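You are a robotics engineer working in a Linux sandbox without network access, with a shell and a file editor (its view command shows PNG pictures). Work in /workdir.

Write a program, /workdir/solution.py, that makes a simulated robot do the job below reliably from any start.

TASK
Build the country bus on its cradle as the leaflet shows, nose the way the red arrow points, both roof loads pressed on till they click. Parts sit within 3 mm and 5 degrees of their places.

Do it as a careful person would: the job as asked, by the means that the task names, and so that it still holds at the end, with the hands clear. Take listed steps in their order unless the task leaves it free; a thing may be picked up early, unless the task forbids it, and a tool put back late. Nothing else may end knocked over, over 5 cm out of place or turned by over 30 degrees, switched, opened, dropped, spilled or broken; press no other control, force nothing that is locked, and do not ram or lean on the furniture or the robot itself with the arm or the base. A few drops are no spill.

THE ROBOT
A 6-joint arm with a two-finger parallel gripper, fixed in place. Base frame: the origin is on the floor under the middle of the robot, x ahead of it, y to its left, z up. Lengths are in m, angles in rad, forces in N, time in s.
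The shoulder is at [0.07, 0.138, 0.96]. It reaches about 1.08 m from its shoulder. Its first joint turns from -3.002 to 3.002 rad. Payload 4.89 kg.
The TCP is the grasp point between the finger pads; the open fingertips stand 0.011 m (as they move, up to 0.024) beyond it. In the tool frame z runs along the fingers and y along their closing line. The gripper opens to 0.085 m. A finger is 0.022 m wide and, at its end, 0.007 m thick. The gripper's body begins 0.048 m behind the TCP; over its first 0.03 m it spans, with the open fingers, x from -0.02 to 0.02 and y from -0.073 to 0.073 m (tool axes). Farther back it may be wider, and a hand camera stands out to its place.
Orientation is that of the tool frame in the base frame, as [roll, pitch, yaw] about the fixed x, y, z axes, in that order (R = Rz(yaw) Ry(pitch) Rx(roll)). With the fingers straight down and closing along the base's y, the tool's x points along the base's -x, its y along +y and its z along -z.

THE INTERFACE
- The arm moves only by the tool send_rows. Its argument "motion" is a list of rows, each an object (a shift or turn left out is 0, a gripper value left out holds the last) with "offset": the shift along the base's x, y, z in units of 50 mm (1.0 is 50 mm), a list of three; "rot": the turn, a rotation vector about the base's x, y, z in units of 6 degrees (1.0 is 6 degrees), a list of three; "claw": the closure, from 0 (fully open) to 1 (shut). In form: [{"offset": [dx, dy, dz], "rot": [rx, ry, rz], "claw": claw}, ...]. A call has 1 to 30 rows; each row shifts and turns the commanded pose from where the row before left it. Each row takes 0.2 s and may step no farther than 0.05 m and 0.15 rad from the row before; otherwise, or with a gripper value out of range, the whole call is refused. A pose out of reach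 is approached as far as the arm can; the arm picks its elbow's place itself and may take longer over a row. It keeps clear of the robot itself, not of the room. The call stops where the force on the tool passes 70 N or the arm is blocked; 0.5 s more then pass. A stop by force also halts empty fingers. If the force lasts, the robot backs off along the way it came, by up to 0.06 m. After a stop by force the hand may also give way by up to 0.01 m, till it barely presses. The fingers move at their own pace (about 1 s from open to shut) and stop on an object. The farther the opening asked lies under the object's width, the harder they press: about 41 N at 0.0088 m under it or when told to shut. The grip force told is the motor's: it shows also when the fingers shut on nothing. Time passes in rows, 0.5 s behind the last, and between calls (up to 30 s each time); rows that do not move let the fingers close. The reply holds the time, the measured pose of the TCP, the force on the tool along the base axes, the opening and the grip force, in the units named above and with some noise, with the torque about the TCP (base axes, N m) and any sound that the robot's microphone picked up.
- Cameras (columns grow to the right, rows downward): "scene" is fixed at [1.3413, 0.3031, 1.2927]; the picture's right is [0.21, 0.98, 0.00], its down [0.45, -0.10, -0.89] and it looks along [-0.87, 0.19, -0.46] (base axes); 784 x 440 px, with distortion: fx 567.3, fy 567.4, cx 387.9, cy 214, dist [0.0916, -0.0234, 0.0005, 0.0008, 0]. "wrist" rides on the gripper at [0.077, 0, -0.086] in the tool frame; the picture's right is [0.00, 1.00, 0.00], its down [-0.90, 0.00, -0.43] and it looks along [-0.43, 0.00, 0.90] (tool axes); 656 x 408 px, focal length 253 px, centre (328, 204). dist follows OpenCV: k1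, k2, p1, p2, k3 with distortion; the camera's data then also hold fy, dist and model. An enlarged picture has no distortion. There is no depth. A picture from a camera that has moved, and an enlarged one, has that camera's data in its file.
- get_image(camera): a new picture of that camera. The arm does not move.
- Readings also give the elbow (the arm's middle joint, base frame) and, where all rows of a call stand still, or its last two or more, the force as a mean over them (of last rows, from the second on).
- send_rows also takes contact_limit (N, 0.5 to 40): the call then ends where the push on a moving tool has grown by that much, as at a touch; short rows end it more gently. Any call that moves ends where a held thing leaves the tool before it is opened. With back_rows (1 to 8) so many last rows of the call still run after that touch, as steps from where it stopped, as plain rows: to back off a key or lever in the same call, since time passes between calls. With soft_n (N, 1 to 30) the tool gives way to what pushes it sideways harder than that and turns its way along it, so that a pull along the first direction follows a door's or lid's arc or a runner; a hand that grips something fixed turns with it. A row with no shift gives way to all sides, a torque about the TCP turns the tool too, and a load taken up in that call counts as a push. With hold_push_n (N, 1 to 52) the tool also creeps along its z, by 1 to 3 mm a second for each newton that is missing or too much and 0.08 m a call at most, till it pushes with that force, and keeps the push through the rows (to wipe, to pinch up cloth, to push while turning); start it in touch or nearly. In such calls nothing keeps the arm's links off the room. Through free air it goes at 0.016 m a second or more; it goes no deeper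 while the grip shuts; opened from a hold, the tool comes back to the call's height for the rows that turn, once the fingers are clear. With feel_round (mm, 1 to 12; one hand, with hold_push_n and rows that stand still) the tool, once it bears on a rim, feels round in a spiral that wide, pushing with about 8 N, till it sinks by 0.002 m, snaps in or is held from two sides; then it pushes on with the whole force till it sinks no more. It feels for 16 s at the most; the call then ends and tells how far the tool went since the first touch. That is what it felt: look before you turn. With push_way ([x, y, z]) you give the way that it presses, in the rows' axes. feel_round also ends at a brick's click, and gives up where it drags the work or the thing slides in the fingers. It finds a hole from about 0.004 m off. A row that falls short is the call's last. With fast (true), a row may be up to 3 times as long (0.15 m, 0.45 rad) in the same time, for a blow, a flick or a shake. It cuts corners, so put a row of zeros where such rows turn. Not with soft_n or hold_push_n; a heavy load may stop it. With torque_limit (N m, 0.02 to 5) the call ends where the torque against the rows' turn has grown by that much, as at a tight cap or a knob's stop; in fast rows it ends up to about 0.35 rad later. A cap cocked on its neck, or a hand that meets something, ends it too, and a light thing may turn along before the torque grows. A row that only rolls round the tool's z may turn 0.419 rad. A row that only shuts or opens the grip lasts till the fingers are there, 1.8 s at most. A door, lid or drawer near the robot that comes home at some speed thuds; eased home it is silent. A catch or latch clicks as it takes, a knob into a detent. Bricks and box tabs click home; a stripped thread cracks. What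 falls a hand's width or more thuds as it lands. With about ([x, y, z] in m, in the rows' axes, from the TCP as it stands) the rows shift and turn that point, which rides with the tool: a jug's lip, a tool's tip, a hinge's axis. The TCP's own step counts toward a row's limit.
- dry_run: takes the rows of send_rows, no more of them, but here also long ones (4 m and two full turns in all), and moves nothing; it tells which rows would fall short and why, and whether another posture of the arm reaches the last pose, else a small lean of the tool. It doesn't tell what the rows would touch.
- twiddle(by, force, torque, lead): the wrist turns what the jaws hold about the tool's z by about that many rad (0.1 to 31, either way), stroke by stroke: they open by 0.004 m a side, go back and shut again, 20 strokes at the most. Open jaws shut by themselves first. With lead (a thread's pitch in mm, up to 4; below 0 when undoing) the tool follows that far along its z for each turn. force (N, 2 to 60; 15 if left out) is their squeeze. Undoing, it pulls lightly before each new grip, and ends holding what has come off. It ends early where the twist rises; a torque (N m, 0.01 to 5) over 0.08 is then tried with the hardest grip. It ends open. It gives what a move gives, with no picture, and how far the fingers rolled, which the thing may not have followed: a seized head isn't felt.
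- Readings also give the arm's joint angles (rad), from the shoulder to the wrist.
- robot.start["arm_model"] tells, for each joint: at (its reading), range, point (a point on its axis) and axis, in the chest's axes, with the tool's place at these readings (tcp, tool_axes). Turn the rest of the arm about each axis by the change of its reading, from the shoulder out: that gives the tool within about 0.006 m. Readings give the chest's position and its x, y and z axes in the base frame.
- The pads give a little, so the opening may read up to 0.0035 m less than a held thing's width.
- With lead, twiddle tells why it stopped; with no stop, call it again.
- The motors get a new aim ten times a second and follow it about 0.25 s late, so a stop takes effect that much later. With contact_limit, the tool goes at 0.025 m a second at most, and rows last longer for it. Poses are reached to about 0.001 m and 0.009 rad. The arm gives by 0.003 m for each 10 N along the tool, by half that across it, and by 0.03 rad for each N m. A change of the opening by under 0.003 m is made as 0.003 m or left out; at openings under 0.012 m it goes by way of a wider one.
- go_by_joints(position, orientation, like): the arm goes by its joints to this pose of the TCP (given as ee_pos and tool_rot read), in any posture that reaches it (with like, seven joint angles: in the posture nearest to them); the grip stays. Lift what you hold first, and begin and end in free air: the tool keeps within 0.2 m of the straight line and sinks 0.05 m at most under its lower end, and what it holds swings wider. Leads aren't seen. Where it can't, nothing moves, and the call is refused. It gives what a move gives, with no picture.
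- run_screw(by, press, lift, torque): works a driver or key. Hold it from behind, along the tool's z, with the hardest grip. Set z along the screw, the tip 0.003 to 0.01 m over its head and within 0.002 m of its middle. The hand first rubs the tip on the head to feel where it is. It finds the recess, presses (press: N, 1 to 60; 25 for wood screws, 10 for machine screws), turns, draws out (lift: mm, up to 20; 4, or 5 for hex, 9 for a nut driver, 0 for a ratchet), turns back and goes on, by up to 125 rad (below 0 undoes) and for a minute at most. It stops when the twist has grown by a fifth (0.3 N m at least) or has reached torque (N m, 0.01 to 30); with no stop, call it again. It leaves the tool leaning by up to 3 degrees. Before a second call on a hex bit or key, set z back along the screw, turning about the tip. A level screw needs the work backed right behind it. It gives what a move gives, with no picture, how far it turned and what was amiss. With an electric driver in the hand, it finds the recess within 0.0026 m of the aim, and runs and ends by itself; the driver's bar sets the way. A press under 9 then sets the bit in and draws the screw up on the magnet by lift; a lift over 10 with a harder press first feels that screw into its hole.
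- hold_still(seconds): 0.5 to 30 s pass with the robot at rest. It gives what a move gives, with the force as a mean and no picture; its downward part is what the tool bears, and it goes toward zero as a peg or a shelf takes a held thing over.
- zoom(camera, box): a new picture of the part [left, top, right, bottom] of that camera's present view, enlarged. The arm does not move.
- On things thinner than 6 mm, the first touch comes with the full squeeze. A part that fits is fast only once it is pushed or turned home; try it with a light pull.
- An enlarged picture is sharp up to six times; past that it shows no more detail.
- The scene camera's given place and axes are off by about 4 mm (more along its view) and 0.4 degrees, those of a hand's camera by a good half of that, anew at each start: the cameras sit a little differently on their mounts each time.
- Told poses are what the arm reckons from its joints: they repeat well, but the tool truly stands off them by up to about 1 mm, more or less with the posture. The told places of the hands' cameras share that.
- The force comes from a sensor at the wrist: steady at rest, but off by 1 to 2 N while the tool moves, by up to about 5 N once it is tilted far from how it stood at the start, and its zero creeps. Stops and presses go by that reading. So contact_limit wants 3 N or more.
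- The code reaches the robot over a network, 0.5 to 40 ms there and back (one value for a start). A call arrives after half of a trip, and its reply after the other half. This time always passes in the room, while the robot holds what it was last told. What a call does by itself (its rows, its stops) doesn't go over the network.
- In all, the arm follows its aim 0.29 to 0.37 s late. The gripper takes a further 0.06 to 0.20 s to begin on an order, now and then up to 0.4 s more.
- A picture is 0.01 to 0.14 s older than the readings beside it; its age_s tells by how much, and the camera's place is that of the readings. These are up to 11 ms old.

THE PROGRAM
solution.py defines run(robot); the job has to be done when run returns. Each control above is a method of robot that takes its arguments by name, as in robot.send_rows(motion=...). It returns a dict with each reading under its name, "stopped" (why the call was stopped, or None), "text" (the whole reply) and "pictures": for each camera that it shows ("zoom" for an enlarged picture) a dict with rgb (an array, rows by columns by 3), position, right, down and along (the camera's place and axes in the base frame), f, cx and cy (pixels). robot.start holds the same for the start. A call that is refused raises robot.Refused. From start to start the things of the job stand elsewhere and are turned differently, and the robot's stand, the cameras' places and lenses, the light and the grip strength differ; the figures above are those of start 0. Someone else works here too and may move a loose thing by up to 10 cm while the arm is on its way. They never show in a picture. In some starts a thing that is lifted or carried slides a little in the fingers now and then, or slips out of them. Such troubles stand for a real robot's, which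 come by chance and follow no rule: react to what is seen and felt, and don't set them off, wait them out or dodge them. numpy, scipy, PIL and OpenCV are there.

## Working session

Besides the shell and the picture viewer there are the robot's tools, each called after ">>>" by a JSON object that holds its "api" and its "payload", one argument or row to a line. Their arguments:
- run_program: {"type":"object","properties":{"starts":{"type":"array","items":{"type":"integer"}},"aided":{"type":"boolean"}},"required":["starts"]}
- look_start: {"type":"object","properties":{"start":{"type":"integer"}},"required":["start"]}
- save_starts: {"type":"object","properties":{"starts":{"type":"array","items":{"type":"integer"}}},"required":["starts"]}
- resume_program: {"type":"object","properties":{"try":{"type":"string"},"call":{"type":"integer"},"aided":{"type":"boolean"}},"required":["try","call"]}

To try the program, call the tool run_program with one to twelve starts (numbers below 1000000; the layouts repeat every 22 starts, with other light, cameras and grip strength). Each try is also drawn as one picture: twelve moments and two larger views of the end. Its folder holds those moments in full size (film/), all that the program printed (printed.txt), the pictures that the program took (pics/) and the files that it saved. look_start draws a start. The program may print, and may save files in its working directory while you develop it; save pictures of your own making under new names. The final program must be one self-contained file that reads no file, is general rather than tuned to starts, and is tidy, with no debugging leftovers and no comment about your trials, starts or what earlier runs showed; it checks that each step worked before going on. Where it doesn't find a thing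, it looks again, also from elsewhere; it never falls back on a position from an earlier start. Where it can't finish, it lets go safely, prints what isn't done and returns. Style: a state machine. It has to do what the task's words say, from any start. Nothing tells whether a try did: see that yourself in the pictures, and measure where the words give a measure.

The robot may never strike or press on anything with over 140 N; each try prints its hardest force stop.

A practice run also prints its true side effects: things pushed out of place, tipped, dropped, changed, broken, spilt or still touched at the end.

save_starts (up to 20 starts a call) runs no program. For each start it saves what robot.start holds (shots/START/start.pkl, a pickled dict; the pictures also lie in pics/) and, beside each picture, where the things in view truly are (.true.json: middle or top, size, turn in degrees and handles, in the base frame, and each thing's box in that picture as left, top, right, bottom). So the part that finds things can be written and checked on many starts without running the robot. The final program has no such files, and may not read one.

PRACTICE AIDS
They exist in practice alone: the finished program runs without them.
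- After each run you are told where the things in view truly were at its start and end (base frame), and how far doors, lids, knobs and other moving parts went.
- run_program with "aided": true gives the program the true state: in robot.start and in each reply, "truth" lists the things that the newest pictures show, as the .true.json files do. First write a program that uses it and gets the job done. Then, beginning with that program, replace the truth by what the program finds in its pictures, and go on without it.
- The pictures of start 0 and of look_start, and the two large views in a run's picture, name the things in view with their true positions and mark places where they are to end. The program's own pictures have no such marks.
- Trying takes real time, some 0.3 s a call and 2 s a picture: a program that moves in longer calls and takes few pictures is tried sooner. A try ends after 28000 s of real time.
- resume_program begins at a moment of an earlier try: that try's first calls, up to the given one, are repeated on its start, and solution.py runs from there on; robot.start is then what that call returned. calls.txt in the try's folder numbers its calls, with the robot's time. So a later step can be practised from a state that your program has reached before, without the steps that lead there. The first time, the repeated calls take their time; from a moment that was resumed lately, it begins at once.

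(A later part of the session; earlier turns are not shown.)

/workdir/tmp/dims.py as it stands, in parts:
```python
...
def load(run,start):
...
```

View /workdir/start0/pics/000_scene.png

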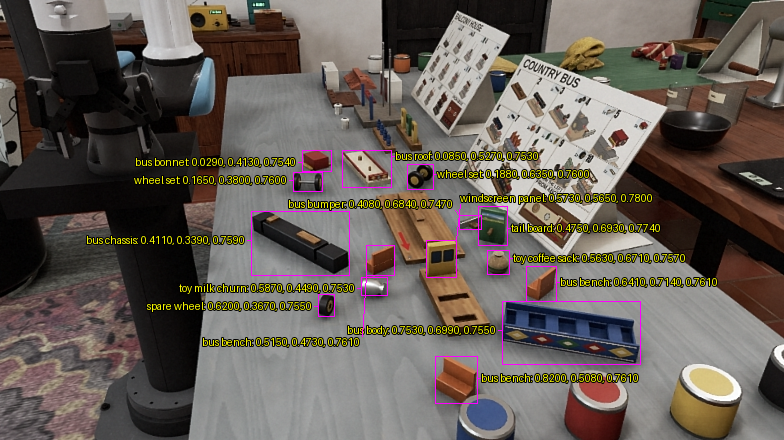

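View /workdir/start0/pics/000_wrist.png

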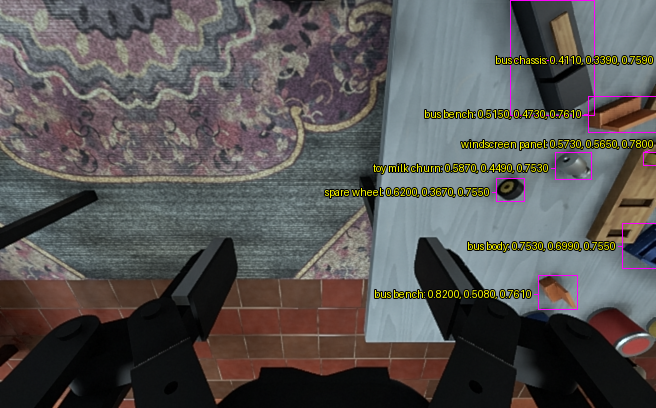

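```bash
cd /workdir && cat solution.py && python3 -c "
import pickle,json
d=pickle.load(open('shots/0/start.pkl','rb'))
for k,v in d.items():
    if k=='pictures':
        for c,p in v.items(): print(c,{a:(b if a!='rgb' else b.shape) for a,b in p.items()})
    else: print(k,repr(v)[:3000])
" ; ls shots/0 shots/0/*; cat shots/0/pics/*scene*.true.json | head -c 3000; ls runs/*/ | head -80
```

```text
import sys,os; sys.path.insert(0,'/workdir')
from dev import *
def tip(w): return 0.0242-0.057+np.sqrt(0.057**2-(w/2-0.006)**2)
def run(robot):
    a=A(robot)
    T=robot.start['truth']; c=robot.start['pictures']['scene']
    # name: (closing axis 0=x 1=y, width, tip height above the foot)
    G={'bus chassis':(1,.035,.018),'wheel set':(1,.058,.016),'bus bumper':(1,.056,.003),'bus bonnet':(1,.040,.012),'bus body':(1,.058,.016),'bus bench':(1,.046,.026),'windscreen panel':(1,.046,.05),'tail board':(1,.046,.05),'bus roof':(1,.058,.004),'toy milk churn':(1,.026,.006),'toy coffee sack':(1,.036,.004)}
    done=set()
    for t in T:
        n=t['name']
        if n not in ('bus bonnet',) or n in done: continue
        done.add(n); ax,w,h=G[n]; p=np.array(t['centre'])
        if n=='bus bumper': p+=Rz(np.radians(t['yaw']))@[0.009,0,0]
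        if n=='tail board': p+=Rz(np.radians(t['yaw']))@[0.0085,0,0]
        if n=='bus bench': p+=Rz(np.radians(t['yaw']))@[-0.006,0,0]
        y=(np.radians(t['yaw'])-0.4+np.pi/2)%np.pi-np.pi/2+0.4
        R=Rz(y)@DOWN
        if n=='toy coffee sack': R=Rz(0.6)@Ry(-0.2)@DOWN
        p[2]=t['foot_top_z'][0]+h+tip(w)
        a.go(p+[0,0,0.14],R,claw=max(0,1-(w+0.012)/0.085)); a.go(p+[0,0,0.03],R); a.go(p,R,step=0.01,contact_limit=8)
        p=a.p.copy()
        d=a.up(robot.send_rows(motion=[{'claw':1-(w-0.01)/0.085}])); print(n,d['grip_width'],d['gripper_force'],d['ft_force'])
        a.go(p+[0,0,0.2],R); a.go([0.6,0.4,1.0],Rz(0.4)@DOWN)
        P=c['position']+c['along']*0.38
        z=-c['along']; yy=-c['right']; R0=np.array([np.cross(yy,z),yy,z]).T
        if R0[2,0]>0: R0=R0*[-1,-1,1]
        half=0.022+0.25*max(t['size']) if max(t['size'])>0.1 else 0.038
        side=R0[:,1]
        for k,(ang,roll) in enumerate([(90,0),(90,90),(60,90),(35,90)] if max(t['size'])>0.1 else [(90,90),(90,0),(60,0),(35,0)]):
            Rk=Ro.from_rotvec(side*np.radians(ang)).as_matrix()
            Rk=(Rk if (Rk@z)[2]<=z[2] else Rk.T)@R0@Rz(np.radians(roll))
            a.go(P-Rk[:,2]*(0.01+h/2+0.01),Rk); a.go(P-Rk[:,2]*(0.01+h/2+0.01),Rk)
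            a.zoom(P,half,(n,k),'scene')
        a.go(P-Rk[:,2]*0.03,Rz(0.4)@DOWN)
        a.go(p+[0,0,0.14],R); a.go(p+[0,0,0.03],R); a.go(p,R,step=0.005,contact_limit=4)
        robot.send_rows(motion=[{'claw':max(0,1-(w+0.012)/0.085)}]); a.go(p+[0,0,0.14],R)
        a.save('x.pkl')
stopped None
text 'time_s: 0.0\nee_pos: [0.5516, 0.0983, 1.0125]\ntool_rot: [3.141, 0.0, -3.142]\nft_force: [0.0, 0.0, 0.0]\nwrist_torque: [0.0, 0.0, 0.0]\ngrip_width: 0.0851\ngripper_force: 0.1\njoint angles: [-0.072, 0.031, 0.0, 1.878, 1.909, 1.571, -0.072]\nelbow: [0.074, 0.0061, 1.3849]\nchest position: [0.0, 0.0, 0.9599]\nchest axes: [[1.0, -0.0004, 0.0], [0.0004, 1.0, 0.0], [0.0, 0.0, 1.0]]'
time_s 0.0
ee_pos [0.5516, 0.0983, 1.0125]
tool_rot [3.141, 0.0, -3.142]
ft_force [0.0, 0.0, 0.0]
wrist_torque [0.0, 0.0, 0.0]
grip_width 0.0851
gripper_force 0.1
joint angles [-0.072, 0.031, 0.0, 1.878, 1.909, 1.571, -0.072]
elbow [0.074, 0.0061, 1.3849]
chest position [0.0, 0.0, 0.9599]
chest axes [[1.0, -0.0004, 0.0], [0.0004, 1.0, 0.0], [0.0, 0.0, 1.0]]
scene {'position': array([1.3413, 0.3031, 1.2927]), 'right': array([0.2094, 0.9778, 0.    ]), 'down': array([ 0.4522, -0.0968, -0.8867]), 'along': array([-0.867 ,  0.1857, -0.4624]), 'f': 567.3, 'cx': 387.9, 'cy': 214.0, 'fy': 567.4, 'dist': array([ 0.0916, -0.0234,  0.0005,  0.0008,  0.    ]), 'model': 'radial', 'age_s': 0.066, 'rgb': (440, 784, 3)}
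wrist {'position': array([0.475 , 0.0989, 1.0976]), 'right': array([ 3.e-04,  1.e+00, -5.e-04]), 'down': array([ 9.028e-01, -1.000e-04,  4.300e-01]), 'along': array([ 4.300e-01, -6.000e-04, -9.028e-01]), 'f': 253.3, 'cx': 328.0, 'cy': 204.0, 'age_s': 0.044, 'rgb': (408, 656, 3)}
arm_model {'at': [-0.07226, 0.03107, 0.0, 1.87832, 1.90991, 1.57115, -0.07208], 'range': [[-2.96706, 2.96706], [-1.65806, 1.95477], [0.0, 0.0], [0.03491, 2.86234], [-1.15192, 4.76475], [-2.96706, 2.96706], [-3.05433, 3.05433]], 'point': [[0.06, 0.0, 0.0], [0.07, 0.1376, 0.0], [0.07, 0.1376, 0.0], [0.0737, 0.006, 0.4248], [0.4424, -0.0206, 0.2946], [0.4516, 0.106, 0.2946], [0.5514, 0.0988, 0.1946]], 'axis': [[0.0, 0.0, 1.0], [0.0721, 0.9974, 0.0], [0.0, 0.0, 0.0], [0.0721, 0.9974, 0.0], [-0.0721, -0.9974, 0.0], [-0.9974, 0.0721, -0.0005], [0.0005, -0.0004, -1.0]], 'slides': [False, False, False, False, False, False, False], 'tcp': [0.5515, 0.0987, 0.0526], 'tool_axes': [[-1.0, 0.0, -0.0005], [0.0, 1.0, -0.0004], [0.0005, -0.0004, -1.0]]}
shots/0/start.pkl

shots/0:
pics
start.pkl

shots/0/pics:
000_scene.json
000_scene.png
000_scene.true.json
000_wrist.json
000_wrist.png
000_wrist.true.json
{"time_s": 0.0, "things": [{"name": "bus chassis", "centre": [0.411, 0.339, 0.759], "size": [0.23, 0.035, 0.038], "yaw": -145.0, "tilt": 0, "foot_top_z": [0.74, 0.778], "box": [251, 211, 349, 275]}, {"name": "wheel set", "centre": [0.188, 0.635, 0.76], "size": [0.039, 0.058, 0.039], "yaw": -131.0, "tilt": 0, "foot_top_z": [0.74, 0.779], "box": [407, 164, 433, 189]}, {"name": "wheel set", "centre": [0.165, 0.38, 0.76], "size": [0.039, 0.058, 0.039], "yaw": 163.0, "tilt": 0, "foot_top_z": [0.74, 0.779], "box": [293, 172, 322, 191]}, {"name": "bus bumper", "centre": [0.408, 0.684, 0.747], "size": [0.026, 0.056, 0.014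], "yaw": -158.0, "tilt": 0, "foot_top_z": [0.74, 0.754], "box": [459, 215, 481, 229]}, {"name": "bus bonnet", "centre": [0.029, 0.413, 0.754], "size": [0.054, 0.058, 0.028], "yaw": -157.0, "tilt": 0, "foot_top_z": [0.74, 0.768], "box": [302, 150, 331, 171]}, {"name": "bus body", "centre": [0.753, 0.699, 0.755], "size": [0.178, 0.058, 0.03], "yaw": -117.0, "tilt": 0, "foot_top_z": [0.74, 0.77], "box": [502, 301, 640, 364]}, {"name": "bus bench", "centre": [0.641, 0.714, 0.761], "size": [0.022, 0.046, 0.042], "yaw": -147.0, "tilt": 0, "foot_top_z": [0.74, 0.782], "box": [526, 266, 556, 301]}, {"name": "bus bench", "centre": [0.82, 0.508, 0.761], "size": [0.022, 0.046, 0.042], "yaw": -51.0, "tilt": 0, "foot_top_z": [0.74, 0.782], "box": [435, 356, 477, 403]}, {"name": "bus bench", "centre": [0.515, 0.473, 0.761], "size": [0.022, 0.046, 0.042], "yaw": -154.0, "tilt": 0, "foot_top_z": [0.74, 0.782], "box": [366, 245, 394, 275]}, {"name": "windscreen panel", "centre": [0.573, 0.565, 0.78], "size": [0.012, 0.046, 0.068], "yaw": 0.0, "tilt": 0, "foot_top_z": [0.746, 0.814], "box": [426, 240, 456, 277]}, {"name": "tail board", "centre": [0.475, 0.693, 0.774], "size": [0.029, 0.046, 0.068], "yaw": 142.0, "tilt": 0, "foot_top_z": [0.74, 0.808], "box": [478, 206, 507, 245]}, {"name": "spare wheel", "centre": [0.62, 0.367, 0.755], "size": [0.012, 0.031, 0.031], "yaw": 57.0, "tilt": 0, "foot_top_z": [0.74, 0.771], "box": [318, 294, 334, 316]}, {"name": "bus roof", "centre": [0.085, 0.527, 0.753], "size": [0.188, 0.058, 0.026], "yaw": 10.0, "tilt": 0, "foot_top_z": [0.74, 0.766], "box": [342, 150, 391, 187]}, {"name": "toy milk churn", "centre": [0.587, 0.449, 0.753], "size": [0.026, 0.026, 0.035], "yaw": 57.0, "tilt": 90, "foot_top_z": [0.74, 0.766], "box": [361, 277, 387, 295]}, {"name":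 "toy coffee sack", "centre": [0.563, 0.671, 0.757], "size": [0.036, 0.036, 0.034], "yaw": -145.0, "tilt": 0, "foot_top_z": [0.74, 0.774], "box": [487, 250, 509, 274]}]}runs/002_start1/:
pics

runs/004_start8/:
calls.txt
film
film.png
pics
printed.txt
solution.py

runs/005_start3/:
calls.txt
film
film.png
pics
printed.txt
solution.py
x.pkl

runs/006_start20/:
calls.txt
film
film.png
pics
printed.txt
solution.py
x.pkl

runs/006_start3/:
calls.txt
film
film.png
pics
printed.txt
solution.py
x.pkl

runs/007_start13/:
calls.txt
film
film.png
pics
printed.txt
solution.py
x.pkl

runs/008_start5/:
calls.txt
film
film.png
pics
printed.txt
solution.py
x.pkl

runs/009_start1/:
calls.txt
film
film.png
pics
printed.txt
solution.py
x.pkl

runs/010_start45/:
calls.txt
film
film.png
pics
printed.txt
solution.py
x.pkl
```

```bash
cd /workdir && cat runs/004_start8/solution.py; ls runs/004_start8/pics | head -50; cat runs/007_start13/solution.py; ls runs/007_start13/pics | head -60; cat tmp/tr.py; cat tmp/show.py
```

```text
import numpy as np, cv2
def run(robot):
    for i,b in enumerate([[120,80,400,290],[130,95,260,175],[230,85,360,170],[150,160,280,240],[260,140,390,230],[170,200,300,285],[270,180,400,260]]):
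        r=robot.zoom(camera='scene',box=b)
        print({k:(v if k!='rgb' else v.shape) for k,v in r['pictures']['zoom'].items()})
    print(r['text'])
    print([a for a in dir(robot) if not a.startswith('_')])
000_scene.json
000_scene.png
000_wrist.json
000_wrist.png
001_zoom.json
001_zoom.png
002_zoom.json
002_zoom.png
003_zoom.json
003_zoom.png
004_zoom.json
004_zoom.png
005_zoom.json
005_zoom.png
006_zoom.json
006_zoom.png
007_zoom.json
007_zoom.png
import sys,os; sys.path.insert(0,'/workdir')
from dev import *
def run(robot):
    a=A(robot)
    a.go([0.2,0.55,0.95],DOWN)
    def step(off=(0,0,0),rot=(0,0,0),n=1,z=0,**kw):
        p,R=a.p,a.R
        d=a.up(robot.send_rows(motion=[{'offset':[o/50/n for o in off],'rot':[r/6/n for r in rot]}]*n+[{}]*z,**kw))
        print(off,rot,n,z,'->',np.round((a.p-p)*1000,1),np.round(np.degrees(Ro.from_matrix(a.R@R.T).as_rotvec()),2),d['ft_force'],d['time_s'],d['stopped'])
    step();step()
    for i in range(4): step((0.3,0,0))
    for i in range(4): step((0,1,0))
    for i in range(4): step((0,0,-2))
    step();step()
    for i in range(4): step(rot=(0,0,0.3))
    for i in range(3): step(rot=(0.3,0,0))
    step();step()
    for i in range(4): step((20,0,0) if i%2 else (-20,0,0),z=2)
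    for i in range(4): step((100,0,0) if i%2 else (-100,0,0),n=3,z=2)
    for i in range(4): step((0,0,10) if i%2 else (0,0,-10),n=10,contact_limit=4)
    for c in (0.1,0.3,0.5,0.7,0.8,0.9,0.95,1,0.5,0.52,0.54,0):
        d=a.up(robot.send_rows(motion=[{'claw':c}])); print(c,d['grip_width'],d['gripper_force'],d['time_s'],d['ee_pos'])
        if c in(0.3,0.5,0.7,1,0):
            d=robot.zoom(camera='wrist',box=[160,190,496,400]); a.shots.append(d['pictures']['zoom'])
    for c in (0,0.2,0.4,0.6,0.8,1):
        a.up(robot.send_rows(motion=[{'claw':c}]))
        a.go([0.1,0.36,0.80],DOWN)
        a.go([0.1,0.36,0.77],DOWN)
        d=a.go([0.1,0.36,0.745],DOWN,step=0.001,contact_limit=4)
        print(d['text'].replace('\n',' | ')[:330])
        d=a.up(robot.hold_still(seconds=0.5)); print(c,d['grip_width'],d['ee_pos'],d['mean force'])
        if c==0.4: step();step((0,0,-1));step((0,0,-1));step((0,0,-1));step();step((0,0,1));step((0,0,1))
        a.go(a.p+[0,0,0.03],DOWN)
    a.go([0.3,0.35,0.90],DOWN)
    for c in (0,0.45,0.85):
        a.up(robot.send_rows(motion=[{'claw':c}]))
        a.zoom(a.p+[0,0,0.07],0.11,'g','scene')
    a.go(a.p,Rz(1.57)@DOWN)
    a.zoom(a.p+[0,0,0.07],0.11,'g','scene')
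    a.zoom(a.p+[0,0,0.17],0.22,'g','scene')
    a.save('x.pkl')
000_scene.json
000_scene.png
000_wrist.json
000_wrist.png
049_zoom.json
049_zoom.png
051_zoom.json
051_zoom.png
053_zoom.json
053_zoom.png
059_zoom.json
059_zoom.png
062_zoom.json
062_zoom.png
066_zoom.json
066_zoom.png
121_zoom.json
121_zoom.png
124_zoom.json
124_zoom.png
126_zoom.json
126_zoom.png
128_zoom.json
128_zoom.png
129_zoom.json
129_zoom.png
import json,collections
T=collections.defaultdict(list)
for s in list(range(24))+[33,34]:
    th={}
    for c in ('scene','wrist'):
        for t in json.load(open(f'shots/{s}/pics/000_{c}.true.json'))['things']:
            th[(t['name'],tuple(t['centre']))]=t
    for t in th.values(): T[t['name']].append((s,t))
for n,l in T.items():
    print(n,len(l), l[0][1]['size'])
    if len(l)>15: print('  '+'; '.join(f"{s}:{t['centre'][0]:.2f},{t['centre'][1]:.2f},{t['centre'][2]:.3f} y{t['yaw']:.0f}"+(f" T{t['tilt']}" if t['tilt'] else '') for s,t in l if n not in('bus bench',) or t['tilt']))
import pickle,sys,cv2,numpy as np
def sheet(ims,out,cols=3,w=520):
    ims=[cv2.resize(i,(w,int(w*408/656)),interpolation=cv2.INTER_AREA) for i in ims]
    while len(ims)%cols: ims.append(np.zeros_like(ims[0]))
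    cv2.imwrite(out,np.vstack([np.hstack(ims[i:i+cols]) for i in range(0,len(ims),cols)]))
if __name__=='__main__':
    S=pickle.load(open(sys.argv[1]+'/x.pkl','rb'))
    ims=[]
    for k,p in enumerate(S):
        if any(n in p['tag'][0] for n in sys.argv[2].split(',')):
            im=(255*(p['rgb'][:,:,::-1]/255.)**0.75).astype(np.uint8).copy(); cv2.putText(im,str(k),(5,25),0,0.9,(0,255,255),2); ims.append(im)
    sheet(ims[:int(sys.argv[3])],'tmp/a.png')
```

```bash
cd /workdir && cat > tmp/lay.py <<'E'
import json,pickle,numpy as np,cv2
ims=[]
for s in range(22):
    T=json.load(open(f'shots/{s}/pics/000_scene.true.json'))['things']
    T2=json.load(open(f'shots/{s}/pics/000_wrist.true.json'))['things']
    T=T+[t for t in T2 if not any(np.allclose(t['centre'],u['centre']) for u in T)]
    im=np.full((330,390,3),255,np.uint8)
    ws=[t for t in T if t['name']=='windscreen panel'][0]; a=np.radians(ws['yaw']); R=np.array([[np.cos(a),-np.sin(a)],[np.sin(a),np.cos(a)]])
    c=np.array(ws['centre'][:2])+R@[-.195,.01]
    f=lambda p:(lambda q:(int(190+q[0]*300),int(110-q[1]*300)))(R.T@(np.array(p[:2])-c))
    def rect(p,sz,yaw,col):
        r=np.array([[np.cos(yaw),-np.sin(yaw)],[np.sin(yaw),np.cos(yaw)]])
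        cv2.polylines(im,[np.array([f(np.array(p[:2])+r@[i*sz[0]/2,j*sz[1]/2]) for i,j in((-1,-1),(1,-1),(1,1),(-1,1))])],True,col,1,cv2.LINE_AA)
    rect(c,(.27,.11),a,(0,100,200)); rect(np.array(ws['centre'][:2])+R@[.063,0],(.16,.064),a,(0,100,200))
    for t in T:
        rect(t['centre'],t['size'],np.radians(t['yaw']),(0,0,0)); cv2.putText(im,t['name'].split()[-1][:3] if t['name']!='spare wheel' else 'sp',f(t['centre']),0,.3,(200,0,0))
    cv2.circle(im,f([.06,0]),int(.925*300),(0,0,255)); cv2.circle(im,f([.06,0]),int(.3*300),(0,0,255));cv2.circle(im,f([.06,0]),3,(0,0,255))
    sc=pickle.load(open(f'shots/{s}/start.pkl','rb'))['pictures']['scene']['position']
    cv2.putText(im,f'{s} n={len(T)} c=({c[0]:.2f},{c[1]:.2f}) r={np.hypot(c[0]-.06,c[1]):.2f} yaw={ws["yaw"]}',(2,12),0,.4,(0,0,0))
    print(s,np.round(c,3),ws['yaw'],np.round(R.T@(sc[:2]-c),2),sc[2],np.round(R.T@(np.array([.06,0])-c),2))
    cv2.rectangle(im,(0,0),(389,329),(128,128,128)); ims.append(im)
ims+=[np.zeros_like(ims[0])]*2
for k in range(2):
    cv2.imwrite(f'tmp/lay{k}.png',np.vstack([np.hstack(ims[k*12+i:k*12+i+4]) for i in range(0,12,4)]))
E
python3 tmp/lay.py
```

```text
0 [0.378 0.575] 0.0 [ 0.96 -0.27] 1.2927 [-0.32 -0.57]
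1 [0.328 0.575] 0.0 [ 0.81 -0.44] 1.2459 [-0.27 -0.57]
2 [0.378 0.575] 0.0 [ 1.01 -0.91] 1.2356 [-0.32 -0.57]
3 [0.328 0.625] 0.0 [ 0.94 -0.4 ] 1.2267 [-0.27 -0.62]
4 [0.428 0.675] 0.0 [ 1.   -0.85] 1.1929 [-0.37 -0.68]
5 [0.378 0.575] 0.0 [ 0.77 -0.49] 1.1405 [-0.32 -0.57]
6 [0.278 0.625] 0.0 [ 1.19 -0.61] 1.218 [-0.22 -0.62]
7 [0.378 0.575] 0.0 [ 0.92 -0.17] 1.1943 [-0.32 -0.57]
8 [0.278 0.725] 0.0 [-0.6  -0.67] 1.2207 [-0.22 -0.72]
9 [0.378 0.575] 0.0 [ 0.68 -0.86] 1.2742 [-0.32 -0.57]
10 [0.478 0.575] 0.0 [ 1.14 -0.64] 1.3422 [-0.42 -0.57]
11 [0.709 0.175] -45.0 [ 0.92 -0.95] 1.448 [-0.34 -0.58]
12 [ 0.575 -0.328] -90.0 [ 0.81 -0.52] 1.2655 [-0.33 -0.51]
13 [0.328 0.675] 0.0 [ 0.97 -0.35] 1.1054 [-0.27 -0.68]
14 [0.278 0.675] 0.0 [-0.82 -0.6 ] 1.1734 [-0.22 -0.68]
15 [0.378 0.575] 0.0 [-0.76 -0.24] 1.2708 [-0.32 -0.57]
16 [0.428 0.575] 0.0 [ 0.66 -0.7 ] 1.1977 [-0.37 -0.57]
17 [0.378 0.575] 0.0 [-0.7  -0.39] 1.2802 [-0.32 -0.57]
18 [0.355 0.599] -45.0 [-0.86 -0.33] 1.1314 [ 0.21 -0.63]
19 [0.328 0.625] 0.0 [ 0.95 -0.34] 1.3228 [-0.27 -0.62]
20 [0.328 0.575] 0.0 [ 0.61 -0.67] 1.2908 [-0.27 -0.57]
21 [0.378 0.675] 0.0 [ 1.16 -0.5 ] 1.39 [-0.32 -0.68]
```

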